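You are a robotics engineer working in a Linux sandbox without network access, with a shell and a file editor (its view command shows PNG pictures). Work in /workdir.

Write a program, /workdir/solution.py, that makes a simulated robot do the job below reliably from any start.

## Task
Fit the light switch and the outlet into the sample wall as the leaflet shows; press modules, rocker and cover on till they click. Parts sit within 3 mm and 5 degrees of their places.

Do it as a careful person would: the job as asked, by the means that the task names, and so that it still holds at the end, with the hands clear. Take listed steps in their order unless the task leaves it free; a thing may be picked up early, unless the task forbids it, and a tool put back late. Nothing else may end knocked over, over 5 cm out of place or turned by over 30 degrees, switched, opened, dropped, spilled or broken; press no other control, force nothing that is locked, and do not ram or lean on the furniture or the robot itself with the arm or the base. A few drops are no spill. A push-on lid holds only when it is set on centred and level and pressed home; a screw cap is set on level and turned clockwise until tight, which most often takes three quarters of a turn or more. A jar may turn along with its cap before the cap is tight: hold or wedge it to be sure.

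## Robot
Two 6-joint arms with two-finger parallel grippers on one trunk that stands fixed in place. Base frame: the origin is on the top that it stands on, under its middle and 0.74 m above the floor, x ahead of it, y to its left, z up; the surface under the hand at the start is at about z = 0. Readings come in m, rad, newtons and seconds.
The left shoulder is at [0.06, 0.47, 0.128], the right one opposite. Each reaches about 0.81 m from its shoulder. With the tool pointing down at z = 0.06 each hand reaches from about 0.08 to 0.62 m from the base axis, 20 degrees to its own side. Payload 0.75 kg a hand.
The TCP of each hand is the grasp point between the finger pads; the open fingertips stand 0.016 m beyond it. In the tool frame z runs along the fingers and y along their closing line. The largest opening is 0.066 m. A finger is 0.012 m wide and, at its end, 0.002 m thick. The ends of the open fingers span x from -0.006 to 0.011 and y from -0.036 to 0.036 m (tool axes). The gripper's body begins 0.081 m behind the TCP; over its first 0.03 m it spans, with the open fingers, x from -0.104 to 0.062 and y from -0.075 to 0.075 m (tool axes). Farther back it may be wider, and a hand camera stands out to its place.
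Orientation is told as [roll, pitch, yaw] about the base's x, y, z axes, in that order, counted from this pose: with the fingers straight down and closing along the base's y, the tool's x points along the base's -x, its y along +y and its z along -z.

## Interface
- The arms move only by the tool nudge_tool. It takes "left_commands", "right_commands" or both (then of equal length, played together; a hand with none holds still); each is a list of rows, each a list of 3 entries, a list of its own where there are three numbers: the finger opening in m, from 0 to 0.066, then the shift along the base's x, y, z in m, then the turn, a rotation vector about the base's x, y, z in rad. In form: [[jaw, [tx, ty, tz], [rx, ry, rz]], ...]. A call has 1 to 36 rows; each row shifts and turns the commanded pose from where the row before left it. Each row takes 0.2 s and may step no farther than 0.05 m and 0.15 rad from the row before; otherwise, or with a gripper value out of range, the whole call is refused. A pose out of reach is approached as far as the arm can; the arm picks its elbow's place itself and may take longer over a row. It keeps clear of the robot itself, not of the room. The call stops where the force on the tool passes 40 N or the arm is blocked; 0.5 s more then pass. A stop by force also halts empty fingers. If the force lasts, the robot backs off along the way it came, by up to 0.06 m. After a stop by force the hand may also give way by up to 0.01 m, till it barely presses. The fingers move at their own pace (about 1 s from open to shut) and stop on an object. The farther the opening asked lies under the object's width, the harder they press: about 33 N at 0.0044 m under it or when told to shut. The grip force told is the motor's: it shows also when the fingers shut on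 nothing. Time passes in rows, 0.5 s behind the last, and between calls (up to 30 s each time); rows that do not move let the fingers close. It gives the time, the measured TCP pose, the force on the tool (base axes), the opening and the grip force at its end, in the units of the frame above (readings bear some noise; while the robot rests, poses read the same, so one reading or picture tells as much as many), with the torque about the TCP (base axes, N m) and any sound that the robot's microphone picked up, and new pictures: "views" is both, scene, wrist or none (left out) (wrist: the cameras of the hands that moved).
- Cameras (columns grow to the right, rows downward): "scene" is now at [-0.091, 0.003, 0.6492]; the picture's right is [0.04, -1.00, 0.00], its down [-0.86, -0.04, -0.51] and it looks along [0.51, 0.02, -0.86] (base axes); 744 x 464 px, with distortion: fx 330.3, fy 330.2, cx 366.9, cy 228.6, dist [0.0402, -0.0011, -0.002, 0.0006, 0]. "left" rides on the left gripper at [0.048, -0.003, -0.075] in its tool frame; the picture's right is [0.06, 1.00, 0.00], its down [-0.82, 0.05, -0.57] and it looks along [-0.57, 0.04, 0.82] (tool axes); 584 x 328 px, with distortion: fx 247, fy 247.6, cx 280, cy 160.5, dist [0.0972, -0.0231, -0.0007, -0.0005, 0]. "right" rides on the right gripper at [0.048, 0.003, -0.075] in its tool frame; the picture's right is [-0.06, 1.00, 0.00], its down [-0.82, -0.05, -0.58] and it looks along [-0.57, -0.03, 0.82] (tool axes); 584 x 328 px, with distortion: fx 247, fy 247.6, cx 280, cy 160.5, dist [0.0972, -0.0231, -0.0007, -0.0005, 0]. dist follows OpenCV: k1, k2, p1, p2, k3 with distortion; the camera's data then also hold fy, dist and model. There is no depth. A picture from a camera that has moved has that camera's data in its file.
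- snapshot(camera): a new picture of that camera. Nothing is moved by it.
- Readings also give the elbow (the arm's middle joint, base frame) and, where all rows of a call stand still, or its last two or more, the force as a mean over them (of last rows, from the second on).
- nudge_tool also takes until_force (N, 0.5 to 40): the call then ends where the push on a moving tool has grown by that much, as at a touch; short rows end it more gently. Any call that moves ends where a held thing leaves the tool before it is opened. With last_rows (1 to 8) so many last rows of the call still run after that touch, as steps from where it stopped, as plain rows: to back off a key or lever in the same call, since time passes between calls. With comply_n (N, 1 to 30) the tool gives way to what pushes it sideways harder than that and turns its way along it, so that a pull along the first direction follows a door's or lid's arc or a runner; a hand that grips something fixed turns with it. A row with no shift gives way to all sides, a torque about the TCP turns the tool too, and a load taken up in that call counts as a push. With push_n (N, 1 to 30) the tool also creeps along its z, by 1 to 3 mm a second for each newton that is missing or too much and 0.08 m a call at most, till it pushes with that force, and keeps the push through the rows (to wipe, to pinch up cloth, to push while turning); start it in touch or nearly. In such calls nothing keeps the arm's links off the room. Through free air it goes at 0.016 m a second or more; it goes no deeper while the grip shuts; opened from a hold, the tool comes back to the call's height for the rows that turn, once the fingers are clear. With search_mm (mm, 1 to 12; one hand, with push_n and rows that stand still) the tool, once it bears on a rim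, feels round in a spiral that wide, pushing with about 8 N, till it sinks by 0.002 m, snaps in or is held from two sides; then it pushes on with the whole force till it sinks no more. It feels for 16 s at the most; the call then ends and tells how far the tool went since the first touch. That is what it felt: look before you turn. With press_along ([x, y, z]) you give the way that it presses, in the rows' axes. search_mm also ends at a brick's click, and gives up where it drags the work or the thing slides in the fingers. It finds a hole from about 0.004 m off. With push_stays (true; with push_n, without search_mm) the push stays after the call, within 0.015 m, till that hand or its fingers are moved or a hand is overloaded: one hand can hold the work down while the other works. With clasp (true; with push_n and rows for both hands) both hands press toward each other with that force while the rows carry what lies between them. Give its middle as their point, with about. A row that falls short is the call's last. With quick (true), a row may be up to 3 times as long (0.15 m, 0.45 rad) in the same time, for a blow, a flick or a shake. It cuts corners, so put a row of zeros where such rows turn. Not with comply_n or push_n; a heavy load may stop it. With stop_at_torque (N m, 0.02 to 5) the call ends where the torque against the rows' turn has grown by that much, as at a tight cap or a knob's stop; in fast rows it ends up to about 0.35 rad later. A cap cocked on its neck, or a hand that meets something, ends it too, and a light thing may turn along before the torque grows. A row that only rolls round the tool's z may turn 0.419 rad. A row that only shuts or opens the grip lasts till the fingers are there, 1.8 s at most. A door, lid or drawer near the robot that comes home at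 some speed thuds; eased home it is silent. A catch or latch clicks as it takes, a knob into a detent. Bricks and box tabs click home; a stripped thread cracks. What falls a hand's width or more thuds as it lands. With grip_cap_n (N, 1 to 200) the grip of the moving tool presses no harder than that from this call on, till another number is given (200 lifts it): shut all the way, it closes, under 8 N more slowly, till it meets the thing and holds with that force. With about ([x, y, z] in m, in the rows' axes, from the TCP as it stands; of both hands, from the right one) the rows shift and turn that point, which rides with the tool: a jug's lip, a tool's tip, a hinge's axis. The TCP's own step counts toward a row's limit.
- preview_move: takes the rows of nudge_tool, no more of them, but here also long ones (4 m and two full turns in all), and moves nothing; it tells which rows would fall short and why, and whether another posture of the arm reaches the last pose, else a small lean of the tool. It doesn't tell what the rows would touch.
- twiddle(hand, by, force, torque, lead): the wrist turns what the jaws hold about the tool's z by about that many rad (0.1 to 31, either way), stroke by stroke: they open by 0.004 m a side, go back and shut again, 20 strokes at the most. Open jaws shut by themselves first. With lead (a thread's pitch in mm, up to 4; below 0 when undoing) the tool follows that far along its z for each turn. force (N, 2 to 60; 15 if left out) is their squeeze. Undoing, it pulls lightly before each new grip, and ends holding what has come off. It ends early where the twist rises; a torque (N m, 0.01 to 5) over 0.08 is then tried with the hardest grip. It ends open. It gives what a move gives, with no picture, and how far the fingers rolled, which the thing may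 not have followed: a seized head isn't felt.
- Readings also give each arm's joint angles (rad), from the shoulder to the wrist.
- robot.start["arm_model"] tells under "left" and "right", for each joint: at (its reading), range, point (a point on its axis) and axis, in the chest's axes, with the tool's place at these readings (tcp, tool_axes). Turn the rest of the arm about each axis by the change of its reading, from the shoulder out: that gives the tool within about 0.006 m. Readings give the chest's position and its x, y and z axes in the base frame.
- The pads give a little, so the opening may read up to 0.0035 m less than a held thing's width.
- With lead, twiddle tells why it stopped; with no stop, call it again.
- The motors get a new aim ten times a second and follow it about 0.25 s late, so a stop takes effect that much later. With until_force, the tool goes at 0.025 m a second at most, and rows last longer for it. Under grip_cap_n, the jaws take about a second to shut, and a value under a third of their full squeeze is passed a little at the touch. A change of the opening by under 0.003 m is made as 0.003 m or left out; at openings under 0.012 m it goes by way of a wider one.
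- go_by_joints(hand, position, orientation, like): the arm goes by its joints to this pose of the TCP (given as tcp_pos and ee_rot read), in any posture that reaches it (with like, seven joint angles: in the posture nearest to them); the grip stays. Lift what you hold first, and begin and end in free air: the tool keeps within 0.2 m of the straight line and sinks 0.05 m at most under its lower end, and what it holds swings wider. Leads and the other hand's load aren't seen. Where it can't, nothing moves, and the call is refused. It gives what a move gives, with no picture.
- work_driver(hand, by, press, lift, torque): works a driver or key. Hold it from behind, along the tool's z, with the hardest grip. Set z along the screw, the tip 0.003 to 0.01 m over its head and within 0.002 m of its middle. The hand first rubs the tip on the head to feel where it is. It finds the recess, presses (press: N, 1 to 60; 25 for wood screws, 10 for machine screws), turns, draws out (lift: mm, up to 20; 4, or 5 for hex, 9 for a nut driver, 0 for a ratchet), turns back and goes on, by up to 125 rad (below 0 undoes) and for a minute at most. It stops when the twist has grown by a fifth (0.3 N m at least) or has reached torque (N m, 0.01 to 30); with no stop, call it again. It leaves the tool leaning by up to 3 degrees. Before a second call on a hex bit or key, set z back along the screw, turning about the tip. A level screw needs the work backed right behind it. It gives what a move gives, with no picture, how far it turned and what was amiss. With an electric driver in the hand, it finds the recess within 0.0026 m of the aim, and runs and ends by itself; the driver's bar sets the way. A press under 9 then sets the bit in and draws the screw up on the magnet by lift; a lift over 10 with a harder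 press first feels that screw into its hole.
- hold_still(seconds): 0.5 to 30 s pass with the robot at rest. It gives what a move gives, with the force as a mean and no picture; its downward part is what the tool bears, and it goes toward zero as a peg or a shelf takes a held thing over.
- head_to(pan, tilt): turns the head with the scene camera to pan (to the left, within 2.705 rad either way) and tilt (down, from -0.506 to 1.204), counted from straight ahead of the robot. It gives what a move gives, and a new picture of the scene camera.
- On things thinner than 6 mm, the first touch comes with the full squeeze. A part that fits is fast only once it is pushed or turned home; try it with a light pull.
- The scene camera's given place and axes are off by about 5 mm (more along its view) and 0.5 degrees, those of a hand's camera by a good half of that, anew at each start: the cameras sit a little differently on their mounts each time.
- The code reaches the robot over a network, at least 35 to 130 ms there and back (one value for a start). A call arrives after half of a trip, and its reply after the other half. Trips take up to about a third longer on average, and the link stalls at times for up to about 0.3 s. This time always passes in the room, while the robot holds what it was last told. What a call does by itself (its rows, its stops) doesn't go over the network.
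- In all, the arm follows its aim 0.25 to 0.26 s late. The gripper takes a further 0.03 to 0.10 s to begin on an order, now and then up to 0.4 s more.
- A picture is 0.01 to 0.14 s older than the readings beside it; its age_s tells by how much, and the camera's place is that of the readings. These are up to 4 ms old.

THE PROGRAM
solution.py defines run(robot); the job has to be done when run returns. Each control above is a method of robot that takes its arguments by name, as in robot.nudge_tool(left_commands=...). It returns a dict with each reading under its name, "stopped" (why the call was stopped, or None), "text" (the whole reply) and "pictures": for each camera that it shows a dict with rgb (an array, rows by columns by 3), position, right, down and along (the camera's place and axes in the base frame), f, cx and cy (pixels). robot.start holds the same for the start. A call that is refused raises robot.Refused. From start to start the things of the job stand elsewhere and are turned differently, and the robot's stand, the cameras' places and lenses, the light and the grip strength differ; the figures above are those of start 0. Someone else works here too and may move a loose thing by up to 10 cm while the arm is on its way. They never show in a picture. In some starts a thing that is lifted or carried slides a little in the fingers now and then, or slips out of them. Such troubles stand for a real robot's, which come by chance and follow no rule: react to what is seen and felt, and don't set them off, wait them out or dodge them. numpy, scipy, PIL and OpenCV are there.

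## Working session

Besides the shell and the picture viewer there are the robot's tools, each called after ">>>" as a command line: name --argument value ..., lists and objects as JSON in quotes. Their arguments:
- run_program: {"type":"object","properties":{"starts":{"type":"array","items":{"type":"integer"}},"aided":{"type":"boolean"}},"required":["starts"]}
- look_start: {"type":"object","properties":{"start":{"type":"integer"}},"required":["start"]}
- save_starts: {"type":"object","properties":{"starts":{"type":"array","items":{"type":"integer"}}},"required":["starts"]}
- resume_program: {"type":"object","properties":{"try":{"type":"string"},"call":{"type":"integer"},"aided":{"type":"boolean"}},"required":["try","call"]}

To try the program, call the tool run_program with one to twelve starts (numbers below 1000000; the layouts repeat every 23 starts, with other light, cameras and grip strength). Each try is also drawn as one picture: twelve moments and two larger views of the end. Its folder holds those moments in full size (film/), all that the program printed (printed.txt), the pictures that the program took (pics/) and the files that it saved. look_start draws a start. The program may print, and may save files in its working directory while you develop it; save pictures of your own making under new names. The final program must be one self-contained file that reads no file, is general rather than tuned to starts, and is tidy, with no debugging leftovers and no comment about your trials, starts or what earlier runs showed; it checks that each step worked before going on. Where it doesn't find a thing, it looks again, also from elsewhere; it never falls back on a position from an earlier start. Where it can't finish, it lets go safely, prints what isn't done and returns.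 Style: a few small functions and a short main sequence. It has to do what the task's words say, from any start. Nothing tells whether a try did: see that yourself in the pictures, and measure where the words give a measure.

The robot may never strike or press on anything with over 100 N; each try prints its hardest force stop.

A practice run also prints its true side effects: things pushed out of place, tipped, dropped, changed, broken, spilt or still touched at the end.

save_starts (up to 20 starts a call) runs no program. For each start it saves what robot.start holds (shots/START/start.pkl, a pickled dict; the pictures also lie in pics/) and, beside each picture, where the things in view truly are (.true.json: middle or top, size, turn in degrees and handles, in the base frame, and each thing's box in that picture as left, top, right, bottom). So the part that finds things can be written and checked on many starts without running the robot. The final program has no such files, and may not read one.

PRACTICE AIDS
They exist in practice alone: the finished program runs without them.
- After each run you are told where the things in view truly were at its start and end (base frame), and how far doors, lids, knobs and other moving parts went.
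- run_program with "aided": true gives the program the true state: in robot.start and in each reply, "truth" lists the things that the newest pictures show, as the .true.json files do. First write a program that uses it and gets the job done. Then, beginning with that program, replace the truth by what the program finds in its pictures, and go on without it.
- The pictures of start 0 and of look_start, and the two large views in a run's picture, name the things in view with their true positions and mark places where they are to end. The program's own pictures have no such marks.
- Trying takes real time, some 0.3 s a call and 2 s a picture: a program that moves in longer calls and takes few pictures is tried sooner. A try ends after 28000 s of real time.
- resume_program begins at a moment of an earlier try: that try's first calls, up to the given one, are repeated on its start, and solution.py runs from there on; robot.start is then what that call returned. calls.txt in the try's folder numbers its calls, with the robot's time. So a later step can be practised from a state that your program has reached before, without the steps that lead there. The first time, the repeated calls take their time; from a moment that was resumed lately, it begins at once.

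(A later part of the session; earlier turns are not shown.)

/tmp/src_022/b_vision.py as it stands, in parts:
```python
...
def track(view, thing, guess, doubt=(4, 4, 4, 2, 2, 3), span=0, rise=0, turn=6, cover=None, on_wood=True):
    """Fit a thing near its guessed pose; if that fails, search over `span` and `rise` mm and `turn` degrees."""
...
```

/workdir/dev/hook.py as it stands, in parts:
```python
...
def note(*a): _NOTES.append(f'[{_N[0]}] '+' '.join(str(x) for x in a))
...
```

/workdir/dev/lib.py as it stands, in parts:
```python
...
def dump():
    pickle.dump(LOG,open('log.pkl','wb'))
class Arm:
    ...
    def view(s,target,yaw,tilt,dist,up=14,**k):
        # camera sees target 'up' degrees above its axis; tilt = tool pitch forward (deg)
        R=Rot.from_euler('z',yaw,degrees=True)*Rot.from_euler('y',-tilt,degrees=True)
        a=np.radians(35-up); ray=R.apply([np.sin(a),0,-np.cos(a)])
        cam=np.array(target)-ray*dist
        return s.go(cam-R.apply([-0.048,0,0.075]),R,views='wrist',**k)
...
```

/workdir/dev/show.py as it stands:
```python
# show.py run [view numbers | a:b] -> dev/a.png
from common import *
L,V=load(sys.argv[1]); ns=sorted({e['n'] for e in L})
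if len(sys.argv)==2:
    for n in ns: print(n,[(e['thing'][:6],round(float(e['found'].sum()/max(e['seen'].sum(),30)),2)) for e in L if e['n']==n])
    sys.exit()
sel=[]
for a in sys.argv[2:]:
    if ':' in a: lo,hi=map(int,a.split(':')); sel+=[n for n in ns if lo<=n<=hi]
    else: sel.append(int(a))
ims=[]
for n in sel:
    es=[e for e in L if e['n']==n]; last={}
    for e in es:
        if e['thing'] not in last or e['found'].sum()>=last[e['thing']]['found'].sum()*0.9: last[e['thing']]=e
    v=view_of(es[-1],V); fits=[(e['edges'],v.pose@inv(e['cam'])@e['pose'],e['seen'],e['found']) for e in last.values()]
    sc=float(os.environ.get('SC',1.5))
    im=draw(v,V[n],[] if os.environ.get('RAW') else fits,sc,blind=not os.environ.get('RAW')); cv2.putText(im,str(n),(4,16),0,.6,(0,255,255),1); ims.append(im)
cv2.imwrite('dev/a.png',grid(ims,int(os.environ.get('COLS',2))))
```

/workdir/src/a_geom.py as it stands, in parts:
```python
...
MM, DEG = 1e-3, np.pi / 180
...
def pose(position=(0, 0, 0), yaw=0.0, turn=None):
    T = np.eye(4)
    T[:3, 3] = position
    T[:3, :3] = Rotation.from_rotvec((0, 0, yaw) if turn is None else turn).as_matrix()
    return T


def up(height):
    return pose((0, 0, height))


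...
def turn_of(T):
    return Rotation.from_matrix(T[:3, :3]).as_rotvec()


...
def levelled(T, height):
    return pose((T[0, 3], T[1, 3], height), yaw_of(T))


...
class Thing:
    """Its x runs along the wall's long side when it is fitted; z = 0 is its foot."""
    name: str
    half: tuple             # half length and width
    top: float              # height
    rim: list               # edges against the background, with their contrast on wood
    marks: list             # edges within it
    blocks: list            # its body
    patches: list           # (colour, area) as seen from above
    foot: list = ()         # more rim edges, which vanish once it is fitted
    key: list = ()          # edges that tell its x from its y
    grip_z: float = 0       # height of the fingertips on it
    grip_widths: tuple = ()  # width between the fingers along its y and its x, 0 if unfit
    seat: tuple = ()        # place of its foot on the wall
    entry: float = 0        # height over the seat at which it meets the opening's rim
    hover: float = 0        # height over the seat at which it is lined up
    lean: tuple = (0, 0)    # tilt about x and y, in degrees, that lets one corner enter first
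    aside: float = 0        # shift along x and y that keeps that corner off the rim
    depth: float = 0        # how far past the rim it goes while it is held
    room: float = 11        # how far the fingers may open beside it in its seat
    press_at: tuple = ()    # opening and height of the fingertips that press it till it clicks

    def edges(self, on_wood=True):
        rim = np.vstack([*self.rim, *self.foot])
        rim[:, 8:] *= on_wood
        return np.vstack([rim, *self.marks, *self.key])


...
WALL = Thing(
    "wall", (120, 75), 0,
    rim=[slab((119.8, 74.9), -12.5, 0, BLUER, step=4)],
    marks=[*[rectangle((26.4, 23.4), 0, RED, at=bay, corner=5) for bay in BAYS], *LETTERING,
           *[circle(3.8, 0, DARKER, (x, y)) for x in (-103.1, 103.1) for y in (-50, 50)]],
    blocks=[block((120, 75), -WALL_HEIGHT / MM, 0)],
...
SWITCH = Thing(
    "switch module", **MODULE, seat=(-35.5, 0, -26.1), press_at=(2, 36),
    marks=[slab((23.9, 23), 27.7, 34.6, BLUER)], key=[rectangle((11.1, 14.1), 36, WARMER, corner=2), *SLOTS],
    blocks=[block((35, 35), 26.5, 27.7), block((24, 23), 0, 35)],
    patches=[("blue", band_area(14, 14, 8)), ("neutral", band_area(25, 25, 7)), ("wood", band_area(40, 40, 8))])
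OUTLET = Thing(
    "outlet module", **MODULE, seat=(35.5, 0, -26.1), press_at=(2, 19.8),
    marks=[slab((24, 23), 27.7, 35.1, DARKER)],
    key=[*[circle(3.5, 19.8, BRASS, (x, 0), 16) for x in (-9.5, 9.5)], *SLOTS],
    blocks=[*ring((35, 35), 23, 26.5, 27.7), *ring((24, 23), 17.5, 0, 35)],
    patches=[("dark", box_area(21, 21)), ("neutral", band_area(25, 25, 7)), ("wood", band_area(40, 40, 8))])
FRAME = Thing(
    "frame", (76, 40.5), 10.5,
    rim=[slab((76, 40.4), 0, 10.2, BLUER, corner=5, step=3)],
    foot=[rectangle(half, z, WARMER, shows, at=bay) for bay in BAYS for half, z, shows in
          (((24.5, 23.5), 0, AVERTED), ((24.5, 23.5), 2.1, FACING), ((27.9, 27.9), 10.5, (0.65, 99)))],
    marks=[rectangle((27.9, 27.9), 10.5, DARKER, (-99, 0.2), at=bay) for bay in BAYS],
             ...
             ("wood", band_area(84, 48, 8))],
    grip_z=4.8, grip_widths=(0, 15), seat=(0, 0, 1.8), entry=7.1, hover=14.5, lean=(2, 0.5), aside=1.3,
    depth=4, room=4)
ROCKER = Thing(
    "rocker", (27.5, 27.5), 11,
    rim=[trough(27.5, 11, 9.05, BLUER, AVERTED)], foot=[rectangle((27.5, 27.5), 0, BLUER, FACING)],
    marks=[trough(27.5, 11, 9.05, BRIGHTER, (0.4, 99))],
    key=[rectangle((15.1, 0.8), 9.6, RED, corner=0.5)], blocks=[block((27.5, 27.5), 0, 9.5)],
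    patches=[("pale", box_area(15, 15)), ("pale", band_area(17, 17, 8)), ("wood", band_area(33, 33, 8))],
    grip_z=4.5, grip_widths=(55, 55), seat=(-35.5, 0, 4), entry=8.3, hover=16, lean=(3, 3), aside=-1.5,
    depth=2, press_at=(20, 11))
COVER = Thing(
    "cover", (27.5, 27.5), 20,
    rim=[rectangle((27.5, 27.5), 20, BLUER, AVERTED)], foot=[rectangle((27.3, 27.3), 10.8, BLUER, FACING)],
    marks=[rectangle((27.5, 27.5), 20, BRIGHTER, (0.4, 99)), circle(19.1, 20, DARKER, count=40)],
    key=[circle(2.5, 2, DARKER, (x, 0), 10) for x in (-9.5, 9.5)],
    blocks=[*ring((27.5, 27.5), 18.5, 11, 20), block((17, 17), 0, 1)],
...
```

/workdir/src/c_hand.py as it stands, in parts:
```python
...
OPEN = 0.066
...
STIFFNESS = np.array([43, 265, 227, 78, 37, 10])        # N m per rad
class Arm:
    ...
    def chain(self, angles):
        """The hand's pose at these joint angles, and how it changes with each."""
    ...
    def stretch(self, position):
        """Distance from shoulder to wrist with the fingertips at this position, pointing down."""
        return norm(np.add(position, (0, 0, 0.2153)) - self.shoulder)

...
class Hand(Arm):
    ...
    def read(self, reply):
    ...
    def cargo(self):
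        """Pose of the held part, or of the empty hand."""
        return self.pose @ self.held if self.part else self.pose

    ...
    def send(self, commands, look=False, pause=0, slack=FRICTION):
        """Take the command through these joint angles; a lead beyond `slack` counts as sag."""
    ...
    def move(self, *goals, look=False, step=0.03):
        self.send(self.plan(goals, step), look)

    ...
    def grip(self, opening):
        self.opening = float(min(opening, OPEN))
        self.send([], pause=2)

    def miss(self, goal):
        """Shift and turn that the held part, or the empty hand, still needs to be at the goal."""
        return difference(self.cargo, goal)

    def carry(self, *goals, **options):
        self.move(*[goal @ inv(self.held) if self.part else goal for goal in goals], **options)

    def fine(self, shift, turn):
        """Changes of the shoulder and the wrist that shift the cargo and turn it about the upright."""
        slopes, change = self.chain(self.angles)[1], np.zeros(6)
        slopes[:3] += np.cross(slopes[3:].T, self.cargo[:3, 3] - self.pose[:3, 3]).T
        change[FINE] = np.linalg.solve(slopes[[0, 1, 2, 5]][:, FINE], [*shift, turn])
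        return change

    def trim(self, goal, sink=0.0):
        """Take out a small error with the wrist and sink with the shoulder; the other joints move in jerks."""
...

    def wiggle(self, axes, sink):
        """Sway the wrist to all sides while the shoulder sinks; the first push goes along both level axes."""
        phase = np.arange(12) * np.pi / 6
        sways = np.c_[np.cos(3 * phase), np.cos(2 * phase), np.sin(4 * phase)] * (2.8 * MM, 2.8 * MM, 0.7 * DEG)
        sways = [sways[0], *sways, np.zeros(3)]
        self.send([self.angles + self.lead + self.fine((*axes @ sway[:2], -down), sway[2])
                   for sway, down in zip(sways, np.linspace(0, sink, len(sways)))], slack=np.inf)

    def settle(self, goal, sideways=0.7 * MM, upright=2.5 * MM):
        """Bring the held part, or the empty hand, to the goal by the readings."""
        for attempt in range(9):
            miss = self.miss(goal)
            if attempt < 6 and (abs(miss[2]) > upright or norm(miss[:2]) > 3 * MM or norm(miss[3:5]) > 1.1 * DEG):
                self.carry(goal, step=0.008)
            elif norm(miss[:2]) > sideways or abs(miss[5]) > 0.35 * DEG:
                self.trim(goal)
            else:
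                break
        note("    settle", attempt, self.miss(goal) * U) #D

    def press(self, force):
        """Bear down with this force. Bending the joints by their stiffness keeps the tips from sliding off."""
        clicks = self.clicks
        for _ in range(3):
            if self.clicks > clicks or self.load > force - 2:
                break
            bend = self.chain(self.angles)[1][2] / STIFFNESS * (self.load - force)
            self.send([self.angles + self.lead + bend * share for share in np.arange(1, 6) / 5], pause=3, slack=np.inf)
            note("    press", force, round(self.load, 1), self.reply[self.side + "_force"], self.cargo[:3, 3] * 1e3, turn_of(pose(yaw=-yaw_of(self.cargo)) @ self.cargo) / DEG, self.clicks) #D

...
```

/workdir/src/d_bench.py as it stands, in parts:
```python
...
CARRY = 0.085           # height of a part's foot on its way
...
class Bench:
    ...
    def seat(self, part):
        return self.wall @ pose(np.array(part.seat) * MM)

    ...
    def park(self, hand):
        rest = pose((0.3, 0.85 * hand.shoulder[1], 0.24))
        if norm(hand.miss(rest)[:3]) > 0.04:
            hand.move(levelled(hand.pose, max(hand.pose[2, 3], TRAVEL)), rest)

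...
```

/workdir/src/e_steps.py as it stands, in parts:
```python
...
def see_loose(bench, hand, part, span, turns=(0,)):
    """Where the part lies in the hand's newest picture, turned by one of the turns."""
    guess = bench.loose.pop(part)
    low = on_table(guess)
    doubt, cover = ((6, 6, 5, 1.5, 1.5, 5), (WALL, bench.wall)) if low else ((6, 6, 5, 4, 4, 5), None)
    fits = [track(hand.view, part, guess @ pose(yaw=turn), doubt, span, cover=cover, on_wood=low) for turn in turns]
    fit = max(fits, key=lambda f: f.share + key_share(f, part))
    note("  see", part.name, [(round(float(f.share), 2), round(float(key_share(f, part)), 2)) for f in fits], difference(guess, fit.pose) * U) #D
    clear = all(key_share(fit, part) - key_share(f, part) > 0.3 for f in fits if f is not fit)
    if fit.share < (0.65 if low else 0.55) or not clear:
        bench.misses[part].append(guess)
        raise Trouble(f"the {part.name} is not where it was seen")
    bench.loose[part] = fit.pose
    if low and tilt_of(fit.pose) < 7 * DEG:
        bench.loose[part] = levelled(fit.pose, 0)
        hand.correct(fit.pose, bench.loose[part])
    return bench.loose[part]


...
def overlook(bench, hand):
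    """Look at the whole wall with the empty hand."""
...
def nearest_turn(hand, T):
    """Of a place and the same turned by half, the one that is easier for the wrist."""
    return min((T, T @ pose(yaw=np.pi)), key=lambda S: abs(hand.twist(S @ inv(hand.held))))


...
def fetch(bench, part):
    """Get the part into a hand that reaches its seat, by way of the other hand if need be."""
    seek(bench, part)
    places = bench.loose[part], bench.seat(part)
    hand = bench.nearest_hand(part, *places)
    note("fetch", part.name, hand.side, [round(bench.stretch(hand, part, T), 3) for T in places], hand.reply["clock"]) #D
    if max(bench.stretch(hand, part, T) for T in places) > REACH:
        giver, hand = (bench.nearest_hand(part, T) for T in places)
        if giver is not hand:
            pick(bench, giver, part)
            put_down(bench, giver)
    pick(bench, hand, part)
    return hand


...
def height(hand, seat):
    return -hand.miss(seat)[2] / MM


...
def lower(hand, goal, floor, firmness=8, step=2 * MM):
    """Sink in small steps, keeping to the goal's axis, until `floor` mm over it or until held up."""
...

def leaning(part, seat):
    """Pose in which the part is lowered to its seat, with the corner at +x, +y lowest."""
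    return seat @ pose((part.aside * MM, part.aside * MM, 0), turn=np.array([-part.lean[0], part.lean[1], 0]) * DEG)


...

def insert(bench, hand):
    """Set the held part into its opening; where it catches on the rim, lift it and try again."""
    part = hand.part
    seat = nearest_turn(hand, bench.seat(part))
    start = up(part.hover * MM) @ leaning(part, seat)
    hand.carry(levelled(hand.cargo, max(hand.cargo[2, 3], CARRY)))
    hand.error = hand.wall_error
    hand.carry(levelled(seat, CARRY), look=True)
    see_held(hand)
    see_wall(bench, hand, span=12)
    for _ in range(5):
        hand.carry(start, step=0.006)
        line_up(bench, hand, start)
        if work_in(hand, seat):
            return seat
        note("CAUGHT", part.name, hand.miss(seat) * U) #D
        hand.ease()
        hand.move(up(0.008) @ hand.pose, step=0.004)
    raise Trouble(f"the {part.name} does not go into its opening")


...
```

View /workdir/dev/a.png

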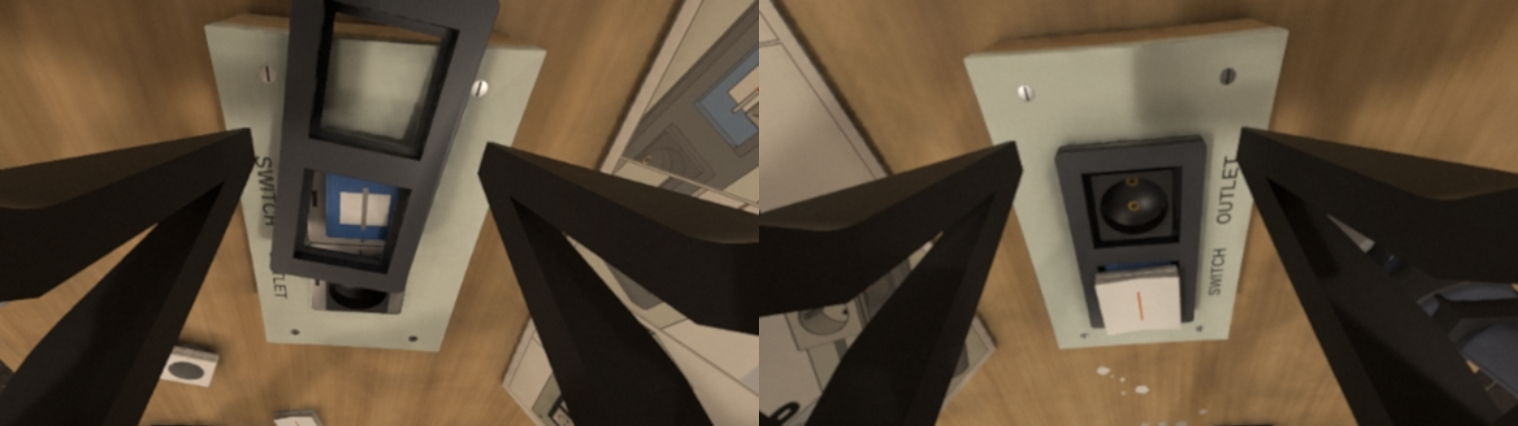

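```bash
cd /workdir
python3 - <<'E'
p='/workdir/src/c_hand.py'; s=open(p).read()
a=s.index("    def wiggle("); b=s.index("    def settle(")
s=s[:a]+'''    def bend(self, force):
        """Change of the joints' commands that makes the fingertips push with this force where they are."""
        return np.dot(force, self.chain(self.angles)[1][:3]) / STIFFNESS

    def wiggle(self, push, sink):
        """Push harder sideways by this force, and sway the wrist to all sides while the shoulder sinks."""
        phase = np.arange(12) * np.pi / 6
        sways = np.c_[np.sin(3 * phase), np.sin(2 * phase), np.sin(4 * phase)] * (2.8 * MM, 2.8 * MM, 0.7 * DEG)
        sways = [*sways, np.zeros(3)]
        self.send([self.angles + self.lead + self.bend(push) + self.fine((*sway[:2], -down), sway[2])
                   for sway, down in zip(sways, np.linspace(0, sink, len(sways)))], slack=np.inf)

'''+s[b:]
s=s.replace('''        """Bear down with this force. Bending the joints by their stiffness keeps the tips from sliding off."""''','''        """Bear down with this force, or until something clicks."""''')
s=s.replace("bend = self.chain(self.angles)[1][2] / STIFFNESS * (self.load - force)","bend = self.bend((0, 0, self.load - force))")
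open(p,'w').write(s)

p='/workdir/src/a_geom.py'; s=open(p).read()
s=s.replace('''    lean: tuple = (0, 0)    # tilt about x and y, in degrees, that lets one corner enter first
    aside: float = 0        # shift along x and y that keeps that corner off the rim
''','''    lean: tuple = (0, 0)    # its slope along x and y, in degrees, that lets one corner enter first
    push: float = 0         # steps of force, in N, that slide that corner up against the opening's sides
''')
s=s.replace("lean=(2, 0.5), aside=1.3,\n    depth=4, room=4)","lean=(0.8, 2), push=0.7,\n    depth=4, room=4)")
s=s.replace("lean=(3, 3), aside=-1.5,\n","lean=(-3, -3), push=1.2,\n")
open(p,'w').write(s)

p='/workdir/src/e_steps.py'; s=open(p).read()
a=s.index("def leaning("); b=s.index("def insert(")
s=s[:a]+'''def leaning(hand, seat):
    """Pose in which the held part is lowered to its seat, and the way that it is then pushed.

    It starts short of the seat and is pushed away from the shoulder, where a loaded arm drifts anyway.
    """
    part = hand.part
    way = np.sign((seat[:3, 3] - hand.shoulder) @ seat[:3, :3]) * (1, 1, 0)
    slope = way[:2] * part.lean * DEG
    return seat @ pose(-1.4 * MM * way * bool(part.push), turn=(slope[1], -slope[0], 0)), seat[:3, :3] @ way / norm(way)


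def work_in(hand, seat):
    """Dip the part's low corner into the opening, then push and wiggle until the rest follows."""
    part, (leant, way) = hand.part, leaning(hand, seat)
    inside = part.entry - part.depth
    lower(hand, leant, part.entry + 1.3 if part.push else inside, firmness=3)
    if height(hand, seat) > inside:
        hand.trim(seat)
    for turn in range(8):
        if height(hand, seat) <= inside or hand.load > 10 or norm(hand.miss(seat)[:2]) > 4 * MM:
            break
        hand.wiggle(way * part.push * (turn < 4), sink=1.5 * MM)
        note("    wiggle", (inv(seat) @ hand.cargo)[:3, 3] * 1e3, turn_of(inv(seat) @ hand.cargo) / DEG, way @ seat[:3, :3], hand.reply[hand.side + "_force"], round(hand.lead[1] * 1e3)) #D
    return height(hand, seat) < part.entry - part.depth / 2


'''+s[b:]
s=s.replace("start = up(part.hover * MM) @ leaning(part, seat)","start = up(part.hover * MM) @ leaning(hand, seat)[0]")
s=s.replace('''    doubt, cover = ((6, 6, 5, 1.5, 1.5, 5), (WALL, bench.wall)) if low else ((6, 6, 5, 4, 4, 5), None)
    fits = [track(hand.view, part, guess @ pose(yaw=turn), doubt, span, cover=cover, on_wood=low) for turn in turns]
''','''    options = (dict(doubt=(6, 6, 5, 1.5, 1.5, 5), cover=(WALL, bench.wall)) if low else
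               dict(doubt=(6, 6, 6, 7, 7, 6), rise=span // 3, turn=span // 2, on_wood=False))
    fits = [track(hand.view, part, guess @ pose(yaw=turn), span=span, **options) for turn in turns]
''')
s=s.replace("[round(bench.stretch(hand, part, T), 3) for T in places]","np.array([bench.stretch(hand, part, T) for T in places])")
open(p,'w').write(s)
E
cat > dev/exp8.py <<'E'

_place=place; _SAMPLES=[]; _rng=np.random.default_rng()
_TN={'double frame':FRAME,'switch module':SWITCH,'outlet module':OUTLET,'switch rocker':ROCKER,'outlet cover':COVER}
def place(bench, part):
    todo=bench.__dict__.setdefault('todo',{SWITCH:2,OUTLET:3,FRAME:4,ROCKER:4,COVER:5})
    while todo[part]:
        hand=fetch(bench,part); todo[part]-=1
        near=todo[part]%2==0
        off=_rng.uniform(-1,1,3)*((10,10,6) if near else (45,35,30))
        goal=nearest_turn(hand,bench.seat(part)@pose((off[0]*MM,off[1]*MM,0),off[2]*DEG))
        hand.carry(levelled(hand.cargo,max(hand.cargo[2,3],CARRY))); hand.error=hand.wall_error
        hand.carry(levelled(goal,CARRY)); hand.part=None; hand.grip(OPEN)
        for h in bench.hands: bench.park(h)
        r=bench.robot.head_to(pan=0,tilt=1.1)
        t=[t for t in r['truth'] if _TN.get(t['name']) is part]
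        note('SAMPLE',part.name,off,t and {k:t[0][k] for k in ('centre','yaw','tilt')})
        s=dict(part=part.name,fitted=[p.name for p in bench.fitted],wall=bench.wall,scene=r['pictures']['scene'],truth=t and t[0],views=[]); _SAMPLES.append(s)
        overlook(bench,hand); s['views'].append((hand.view.picture,hand.view.pose.copy(),hand.view.blind))
        hand.move(up(0.05)@hand.pose@pose((0.06,0,0)),look=True); s['views'].append((hand.view.picture,hand.view.pose.copy(),hand.view.blind))
        s['n']=_N[0]; _pk.dump(_SAMPLES,open('samples.pkl','wb'))
        if t and t[0]['centre'][2]>0.04:
            bench.loose[part]=pose((*t[0]['centre'][:2],t[0]['centre'][2]-part.top*MM/2),t[0]['yaw']*DEG); s['guess']=bench.loose[part]
    _place(bench,part)
def search_wall(bench,part):
    r=bench.robot.head_to(pan=0,tilt=1.1); t=[t for t in r['truth'] if _TN.get(t['name']) is part]
    if t and t[0]['centre'][2]>0.04: bench.loose[part]=pose((*t[0]['centre'][:2],t[0]['centre'][2]-part.top*MM/2),t[0]['yaw']*DEG)
E
dev/build.sh dev/exp8.py; sed -n '/^ROCKER/,/^COVER/p' src/a_geom.py | tail -3
```

```text
    grip_z=4.5, grip_widths=(55, 55), seat=(-35.5, 0, 4), entry=8.3, hover=16, lean=(-3, -3), push=1.2,
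    depth=2, press_at=(20, 11))
COVER = Thing(
```

>>> run_program --starts '[4,8]' --aided true

```text
start 4: the program ran to its end; ended at 251 s after 113 calls; force stops 0; side effects: none; picture: runs/024_start4/film.png
truly, at the start (base frame, m): double frame middle [0.158, 0.16, 0.005], turned 109.0 degrees; switch module middle [0.338, 0.197, 0.018], turned 73.0 degrees; outlet module middle [0.273, -0.273, 0.018], turned -98.0 degrees; switch rocker middle [0.094, -0.193, 0.005], turned 151.0 degrees; outlet cover middle [0.277, -0.426, 0.01], turned 149.0 degrees; switch and outlet leaflet middle [0.544, -0.102, 0.133], turned -97.0 degrees; new cartridge middle [0.25, -0.64, 0.032], turned -90.0 degrees
truly, at the end (base frame, m): double frame middle [0.158, 0.16, 0.005], turned 109.0 degrees; switch module middle [0.3, -0.014, 0.044], turned 89.0 degrees; outlet module middle [0.3, -0.084, 0.06], turned -90.0 degrees; switch rocker middle [0.094, -0.193, 0.005], turned 151.0 degrees; outlet cover middle [0.277, -0.426, 0.01], turned 149.0 degrees; new cartridge middle [0.25, -0.64, 0.032], turned -90.0 degrees; switch and outlet leaflet middle [0.544, -0.102, 0.133], turned -97.0 degrees
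Trouble: the outlet module is not where it was seen
Trouble: the outlet module is not where it was seen
Trouble: the outlet module is not where it was seen
Trouble: the outlet module is not where it was seen
Trouble: the outlet module is not where it was seen
Trouble: the outlet module is not where it was seen
Trouble: the outlet module is not where it was seen
Trouble: the outlet module is not where it was seen
Not fitted or not clicked home: outlet module, frame, rocker, cover

start 8: the program ran to its end; ended at 260 s after 114 calls; force stops 3, the hardest at 40 N; side effects: none; picture: runs/024_start8/film.png
truly, at the start (base frame, m): double frame middle [0.216, 0.288, 0.005], turned 93.0 degrees; switch module middle [0.434, 0.293, 0.018], turned 51.0 degrees; outlet module middle [0.335, -0.198, 0.018], turned -173.0 degrees; switch rocker middle [0.099, -0.134, 0.005], turned 28.0 degrees; outlet cover middle [0.204, -0.326, 0.01], turned -110.0 degrees; switch and outlet leaflet middle [0.553, -0.02, 0.133], turned -82.0 degrees
truly, at the end (base frame, m): double frame middle [0.216, 0.288, 0.005], turned 93.0 degrees; switch module middle [0.3, 0.086, 0.044], turned -90.0 degrees; outlet module middle [0.302, 0.023, 0.07], turned -83.0 degrees; switch rocker middle [0.099, -0.134, 0.005], turned 28.0 degrees; outlet cover middle [0.204, -0.326, 0.01], turned -110.0 degrees; new cartridge middle [0.25, -0.54, 0.032], turned -90.0 degrees
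Trouble: stopped in row 1 (left hand): the force on the tool passed its limit at 40 N (the readings are from after the stop); the commanded pose is now the measured one
Trouble: stopped in row 5 (left hand): the force on the tool passed its limit at 40 N (the readings are from after the stop); the commanded pose is now the measured one
Trouble: stopped in row 9 (left hand): the force on the tool passed its limit at 40 N (the readings are from after the stop); the commanded pose is now the measured one
Trouble: the outlet module is not where it was seen
Trouble: the outlet module is not where it was seen
Trouble: the outlet module is not where it was seen
Trouble: the outlet module is not where it was seen
Trouble: the outlet module is not where it was seen
Not fitted or not clicked home: outlet module, frame, rocker, cover
```

```bash
cd /workdir && for s in 4 8; do grep -v "settle\|lower\|spot\|press" runs/024_start$s/notes.txt | cut -c1-175 | head -62; done
```

```text
[1] calibrate left 1.0
[2] calibrate right 1.0
[4]   wall 0.91 443 [ 4.8  -0.33  1.14 -0.23  0.39  1.61] [0.09 0.06 0.11 0.12 0.06 0.05]
[5]   wall 0.89 441 [ 8.92  7.72  2.92  1.23 -2.18 -1.89] [0.11 0.08 0.13 0.14 0.07 0.05]
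[5] fetch switch module left [0.44 0.57] 17.5
[6]   see switch module [(0.99, 1.0), (0.54, 0.08)] [-0.08  0.4  -0.05 -0.06  0.51  0.92]
[7]   see switch module [(0.92, 0.94)] [-0.17  0.09  0.45  0.1  -0.32  0.07]
[8]   see switch module [(0.92, 0.94)] [-0.43  0.13 -0.13  0.04  0.25 -0.14]
[8]   width 0.045 0.046 [-0.02  0.23 -0.06  0.15  0.07  0.06]
[8]   way out [-0.  0.  0.]
[9]   held 0.91 [-0.11 -0.09  0.24 -0.19  0.16  0.  ] [ -0.38  -0.09 -28.22]
[9] SAMPLE switch module [ 11.33 -24.85  17.18] {'centre': [0.299, -0.016, 0.068], 'yaw': 102.0, 'tilt': 18}
[10]   wall 0.69 444 [ 0.01 -0.13 -0.   -0.07  0.07  0.  ] [0.09 0.09 0.12 0.15 0.07 0.05]
[11] fetch switch module right [0.55 0.55] 26.5
[12]   see switch module [(0.78, 0.98), (0.39, 0.26)] [-7.6   0.94  1.43 -9.46 14.53 -1.57]
[13]   see switch module [(0.94, 0.94)] [-1.83 -0.75 -2.37 -0.72  0.32 -0.39]
[14]   see switch module [(0.93, 0.92)] [ 0.27 -0.04 -0.08 -0.52  0.51  0.08]
[14]   width 0.0451 0.046 [-0.28  1.51 -0.46  0.14 -0.26 -0.13]
[14]   way out [-0. -0. -0.]
[15]   held 0.83 [-0.2   0.18  0.23  0.43  0.49 -0.61] [  1.45   0.18 -28.41]
[15] SAMPLE switch module [-8.69 -6.56 -1.44] {'centre': [0.317, -0.021, 0.07], 'yaw': 106.0, 'tilt': 0}
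[16]   wall 0.76 440 [-0.    0.23  0.63  0.09  0.1   0.03] [0.11 0.08 0.13 0.15 0.07 0.05]
[17] fetch switch module right [0.55 0.55] 91.4
[18]   see switch module [(0.72, 1.0), (0.4, 0.24)] [-2.83  2.16  0.96 -0.55 -0.09 -0.27]
[19]   see switch module [(0.87, 0.95)] [-0.72  0.73 -0.07  0.54  0.45  0.43]
[20]   see switch module [(0.86, 0.92)] [-0.27  0.42  0.17  0.18  0.55  0.13]
[20]   width 0.045 0.046 [ 0.67 -0.7  -0.09 -0.13  0.22  0.18]
[20]   way out [0. 0. 0.]
[21]   held 0.77 [-0.29  0.31  0.13  0.72  0.1   0.38] [ -1.18   0.31 -28.35]
[22]   held 0.83 [-0.09 -0.3   0.09 -0.64  0.07 -0.41] [ -1.27   0.   -28.26]
[22]   wall 1.0 51 [-1.63  2.24  0.45  0.65 -0.12 -0.27] [0.5  1.05 0.28 1.62 0.45 0.23]
[23]   held 0.75 [ 0.14  0.19 -0.1   0.39 -0.18  0.34] [ -1.13   0.2  -28.36]
[23]   wall 1.0 85 [ 0.01  0.07 -0.31 -0.12  0.1   0.07] [0.21 0.31 0.15 0.31 0.14 0.2 ]
[23]     off [-0.94 -0.24 -0.37 -0.13 -0.03 -0.46]
[23]   !! right snap None 128.6
[23] FITTED switch module False [0, 1]
[23] fetch outlet module right [0.35 0.5 ] 132.6
[24]   see outlet module [(0.99, 1.0), (0.56, 0.05)] [ 3.54 -6.44  0.28 -0.94 -0.25  4.4 ]
[25]   see outlet module [(1.0, 1.0)] [-0.54  1.68  0.08  0.06 -0.05  0.17]
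[26]   see outlet module [(0.99, 1.0)] [-0.09  0.1  -0.05  0.17  0.16  0.09]
[26]   width 0.045 0.046 [0.93 1.52 0.3  0.53 0.09 0.21]
[26]   way out [ 0. -0. -0.]
[27]   held 1.0 [ 0.1   0.21  0.07  0.47 -0.39  0.44] [  1.99   0.21 -28.01]
[27] SAMPLE outlet module [ 5.74 -1.64 -2.09] {'centre': [0.3, -0.084, 0.06], 'yaw': -90.0, 'tilt': 22}
[28]   wall 0.73 626 [ 1.23 -2.9  -1.71 -0.63 -0.04  0.16] [0.1  0.07 0.12 0.13 0.07 0.05]
[29] fetch outlet module right [0.5 0.5] 163.4
[30]   see outlet module [(0.46, 0.66), (0.4, 0.12)] [-3.31  4.58  0.9  -3.33  1.53  0.26]
[30] Trouble: the outlet module is not where it was seen
[31] fetch outlet module left [0.34 0.64] 58.8
[32]   see outlet module [(0.18, 0.16), (0.22, 0.14)] [ 5.34 24.96  1.47  0.46  0.06 90.75]
[32] Trouble: the outlet module is not where it was seen
[33] fetch outlet module left [0.41 0.64] 183.4
[34]   see outlet module [(0.18, 0.07), (0.22, 0.04)] [ 1.72 19.58  4.56 -0.09 -0.39 90.56]
[34] Trouble: the outlet module is not where it was seen
[35] fetch outlet module left [0.41 0.64] 192.1
[36]   see outlet module [(0.08, 0.0), (0.12, 0.14)] [-14.33  27.38  -0.85  -0.33  -0.04  84.23]
[36] Trouble: the outlet module is not where it was seen
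[37] fetch outlet module left [0.34 0.64] 203.8
[38]   see outlet module [(0.22, 0.23), (0.24, 0.09)] [24.36 29.33  1.19  0.05 -0.28  0.52]
[38] Trouble: the outlet module is not where it was seen
[39] fetch outlet module right [0.51 0.5 ] 171.4
[40]   see outlet module [(0.12, 0.11), (0.07, 0.15)] [-10.92   3.93  -1.86   0.3    0.3    2.88]
[1] calibrate left 0.9642857142857143
[2] calibrate right 0.9880952380952381
[4]   wall 0.91 440 [ -0.34 -10.77   4.66  -1.04   1.52   1.93] [0.12 0.07 0.13 0.14 0.07 0.05]
[5]   wall 0.87 438 [ 6.08 -4.71  1.17  0.58 -2.29 -4.11] [0.1  0.07 0.11 0.13 0.06 0.05]
[5] fetch switch module left [0.46 0.49] 18.2
[6]   see switch module [(1.0, 0.98), (0.52, 0.02)] [-0.34 -4.12 -0.49 -0.19 -0.29 -2.57]
[7]   see switch module [(0.97, 0.98)] [0.45 0.25 0.01 0.09 0.17 0.29]
[8]   see switch module [(0.94, 0.96)] [-0.14 -0.33 -0.12 -0.21  0.32  0.15]
[8]   width 0.0452 0.046 [ 1.01  0.51  0.28 -0.13 -0.24  0.01]
[8]   way out [-0.  0.  0.]
[9]   held 0.99 [0.12 0.14 0.34 0.26 0.07 0.35] [  1.17   0.14 -27.78]
[9] SAMPLE switch module [ 27.8  -23.16 -11.4 ] {'centre': [0.263, 0.05, 0.07], 'yaw': -47.0, 'tilt': 0}
[10]   wall 0.71 441 [-0.37 -0.02  0.28  0.03 -0.07 -0.22] [0.11 0.08 0.14 0.16 0.07 0.05]
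[11] fetch switch module left [0.51 0.49] 59.1
[12]   see switch module [(0.89, 0.94), (0.56, 0.24)] [-0.89 14.01  1.31  0.31 -0.28  0.3 ]
[13]   see switch module [(0.86, 0.94)] [ 0.2  -1.47  0.22 -0.11  0.67  0.02]
[14]   see switch module [(0.82, 0.91)] [-0.02 -0.47 -0.15  0.17 -0.13  0.1 ]
[14]   width 0.0452 0.046 [ 0.06 -0.91  0.62  0.09 -0.36  0.03]
[14]   way out [-0. -0. -0.]
[15]   held 0.83 [ 0.64 -0.1   0.15 -0.11  0.09 -0.06] [  1.43  -0.1  -27.62]
[15] SAMPLE switch module [-7.61 -9.08  2.35] {'centre': [0.302, 0.089, 0.067], 'yaw': -90.0, 'tilt': 22}
[16]   wall 0.66 441 [ 0.05  0.35 -0.22  0.04  0.22  0.11] [0.1  0.1  0.14 0.17 0.08 0.05]
[17] fetch switch module left [0.49 0.49] 87.6
[18]   see switch module [(0.77, 0.94), (0.36, 0.28)] [ -5.34   7.7    1.81 -14.16  18.03  -2.14]
[19]   see switch module [(0.88, 0.97)] [ 2.07 -2.01  2.01  0.21 -1.18  0.16]
[20]   see switch module [(0.89, 0.94)] [ 0.22  0.24 -0.07  0.07  0.09  0.21]
[20]   width 0.0452 0.046 [ 0.24  0.63  0.35  0.39 -0.02 -0.42]
[20]   way out [-0. -0. -0.]
[21]   held 0.88 [-0.01  0.48  0.11  0.89  1.03 -0.14] [ -0.77   0.48 -27.75]
[22]   held 0.89 [ 0.45 -0.65 -0.61 -1.1  -0.22 -0.45] [ -0.32  -0.17 -28.36]
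[22]   wall 0.97 110 [-0.23  0.56  0.18  0.06  0.02 -0.08] [0.42 0.14 0.19 0.23 0.15 0.13]
[23]   held 0.94 [-0.24 -0.02  0.32 -0.07  0.07 -0.08] [ -0.57  -0.19 -28.04]
[23]   wall 1.0 148 [ 0.51 -0.58 -0.27  0.16 -0.14  0.16] [0.17 0.1  0.11 0.18 0.07 0.1 ]
[23]     off [ 0.14 -1.5  -0.1   0.07  0.22  0.18]
[23]   !! left snap None 122.1
[23] FITTED switch module False [1, 0]
[23] fetch outlet module right [0.44 0.59] 27.0
[24]   see outlet module [(0.99, 1.0), (0.5, 0.05)] [ 2.65 -2.02  0.75  0.18 -0.74  1.31]
[25]   see outlet module [(0.91, 1.0)] [ 0.28  0.63  0.69 -0.13  0.66  0.31]
[26]   see outlet module [(0.96, 1.0)] [ 0.22 -0.19  0.06 -0.01  0.17 -0.13]
[26]   width 0.0452 0.046 [ 0.23  1.11  0.76  0.18 -0.21  0.11]
[26]   way out [ 0. -0. -0.]
[27]   held 0.96 [ 0.29  0.06 -0.26  0.18 -0.15 -0.07] [  0.77   0.06 -27.9 ]
[27] SAMPLE outlet module [-3.78 -0.85  3.83] {'centre': [0.3, 0.013, 0.059], 'yaw': -90.0, 'tilt': 24}
[28]   wall 0.68 625 [-0.66 -0.09  1.03  0.2   0.13  0.16] [0.1  0.07 0.12 0.13 0.07 0.05]
[29] fetch outlet module left [0.55 0.54] 130.2
[30]   see outlet module [(0.94, 1.0), (0.47, 0.18)] [ 0.4  20.99  3.6  24.72  0.52 -0.61]
[31]   see outlet module [(0.86, 1.0)] [-0.03  0.84  0.99 -1.21 -1.05  1.36]
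[31]   !! left None stopped in row 1 (left hand): the force on the tool passed its limit at 40 N (the readings are from after the stop); the commanded pose is now the measured
[31] Trouble: stopped in row 1 (left hand): the force on the tool passed its limit at 40 N (the readings are from after the stop); the commanded pose is now the measured one
[31]   !! left None stopped in row 5 (left hand): the force on the tool passed its limit at 40 N (the readings are from after the stop); the commanded pose is now the measured
[31] Trouble: stopped in row 5 (left hand): the force on the tool passed its limit at 40 N (the readings are from after the stop); the commanded pose is now the measured one
[31] fetch outlet module left [0.54 0.54] 186.8
[32]   see outlet module [(0.82, 0.93), (0.66, 0.04)] [-0.33 -0.61 -1.28  1.41  0.97 -1.06]
[32]   !! left None stopped in row 9 (left hand): the force on the tool passed its limit at 40 N (the readings are from after the stop); the commanded pose is now the measured
[33] Trouble: stopped in row 9 (left hand): the force on the tool passed its limit at 40 N (the readings are from after the stop); the commanded pose is now the measured one
[33] fetch outlet module left [0.54 0.54] 194.1
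[34]   see outlet module [(0.53, 0.38), (0.43, 0.16)] [ 6.95  5.15 -8.02 -0.28 -6.22  9.02]
[34] Trouble: the outlet module is not where it was seen
[35] fetch outlet module left [0.5  0.54] 203.0
[36]   see outlet module [(0.15, 0.16), (0.13, 0.07)] [ -3.82 -10.78   1.23  -0.08   0.14  -8.11]
[36] Trouble: the outlet module is not where it was seen
```

```bash
cd /workdir && grep "^\[3[0-3]\]" runs/024_start8/notes.txt | grep "settle\|spot" | cut -c1-150; cd dev; SC=1.1 COLS=3 python3 show.py 024_start8 30:32 34; cp a.png b.png;  SC=1.1 COLS=3 python3 show.py 024_start4 30 12; python3 -c "
import cv2,numpy as np
a,b=cv2.imread('a.png'),cv2.imread('b.png'); h=a.shape[0]; w=a.shape[1]//3
b[h:,w:]=a[:,:2*w]; cv2.imwrite('a.png',b)"
```

```text
Traceback (most recent call last):
  File "<string>", line 4, in <module>
    b[h:,w:]=a[:,:2*w]; cv2.imwrite('a.png',b)
    ~^^^^^^^
ValueError: could not broadcast input array from shape (426,1012,3) into shape (0,1012,3)
```

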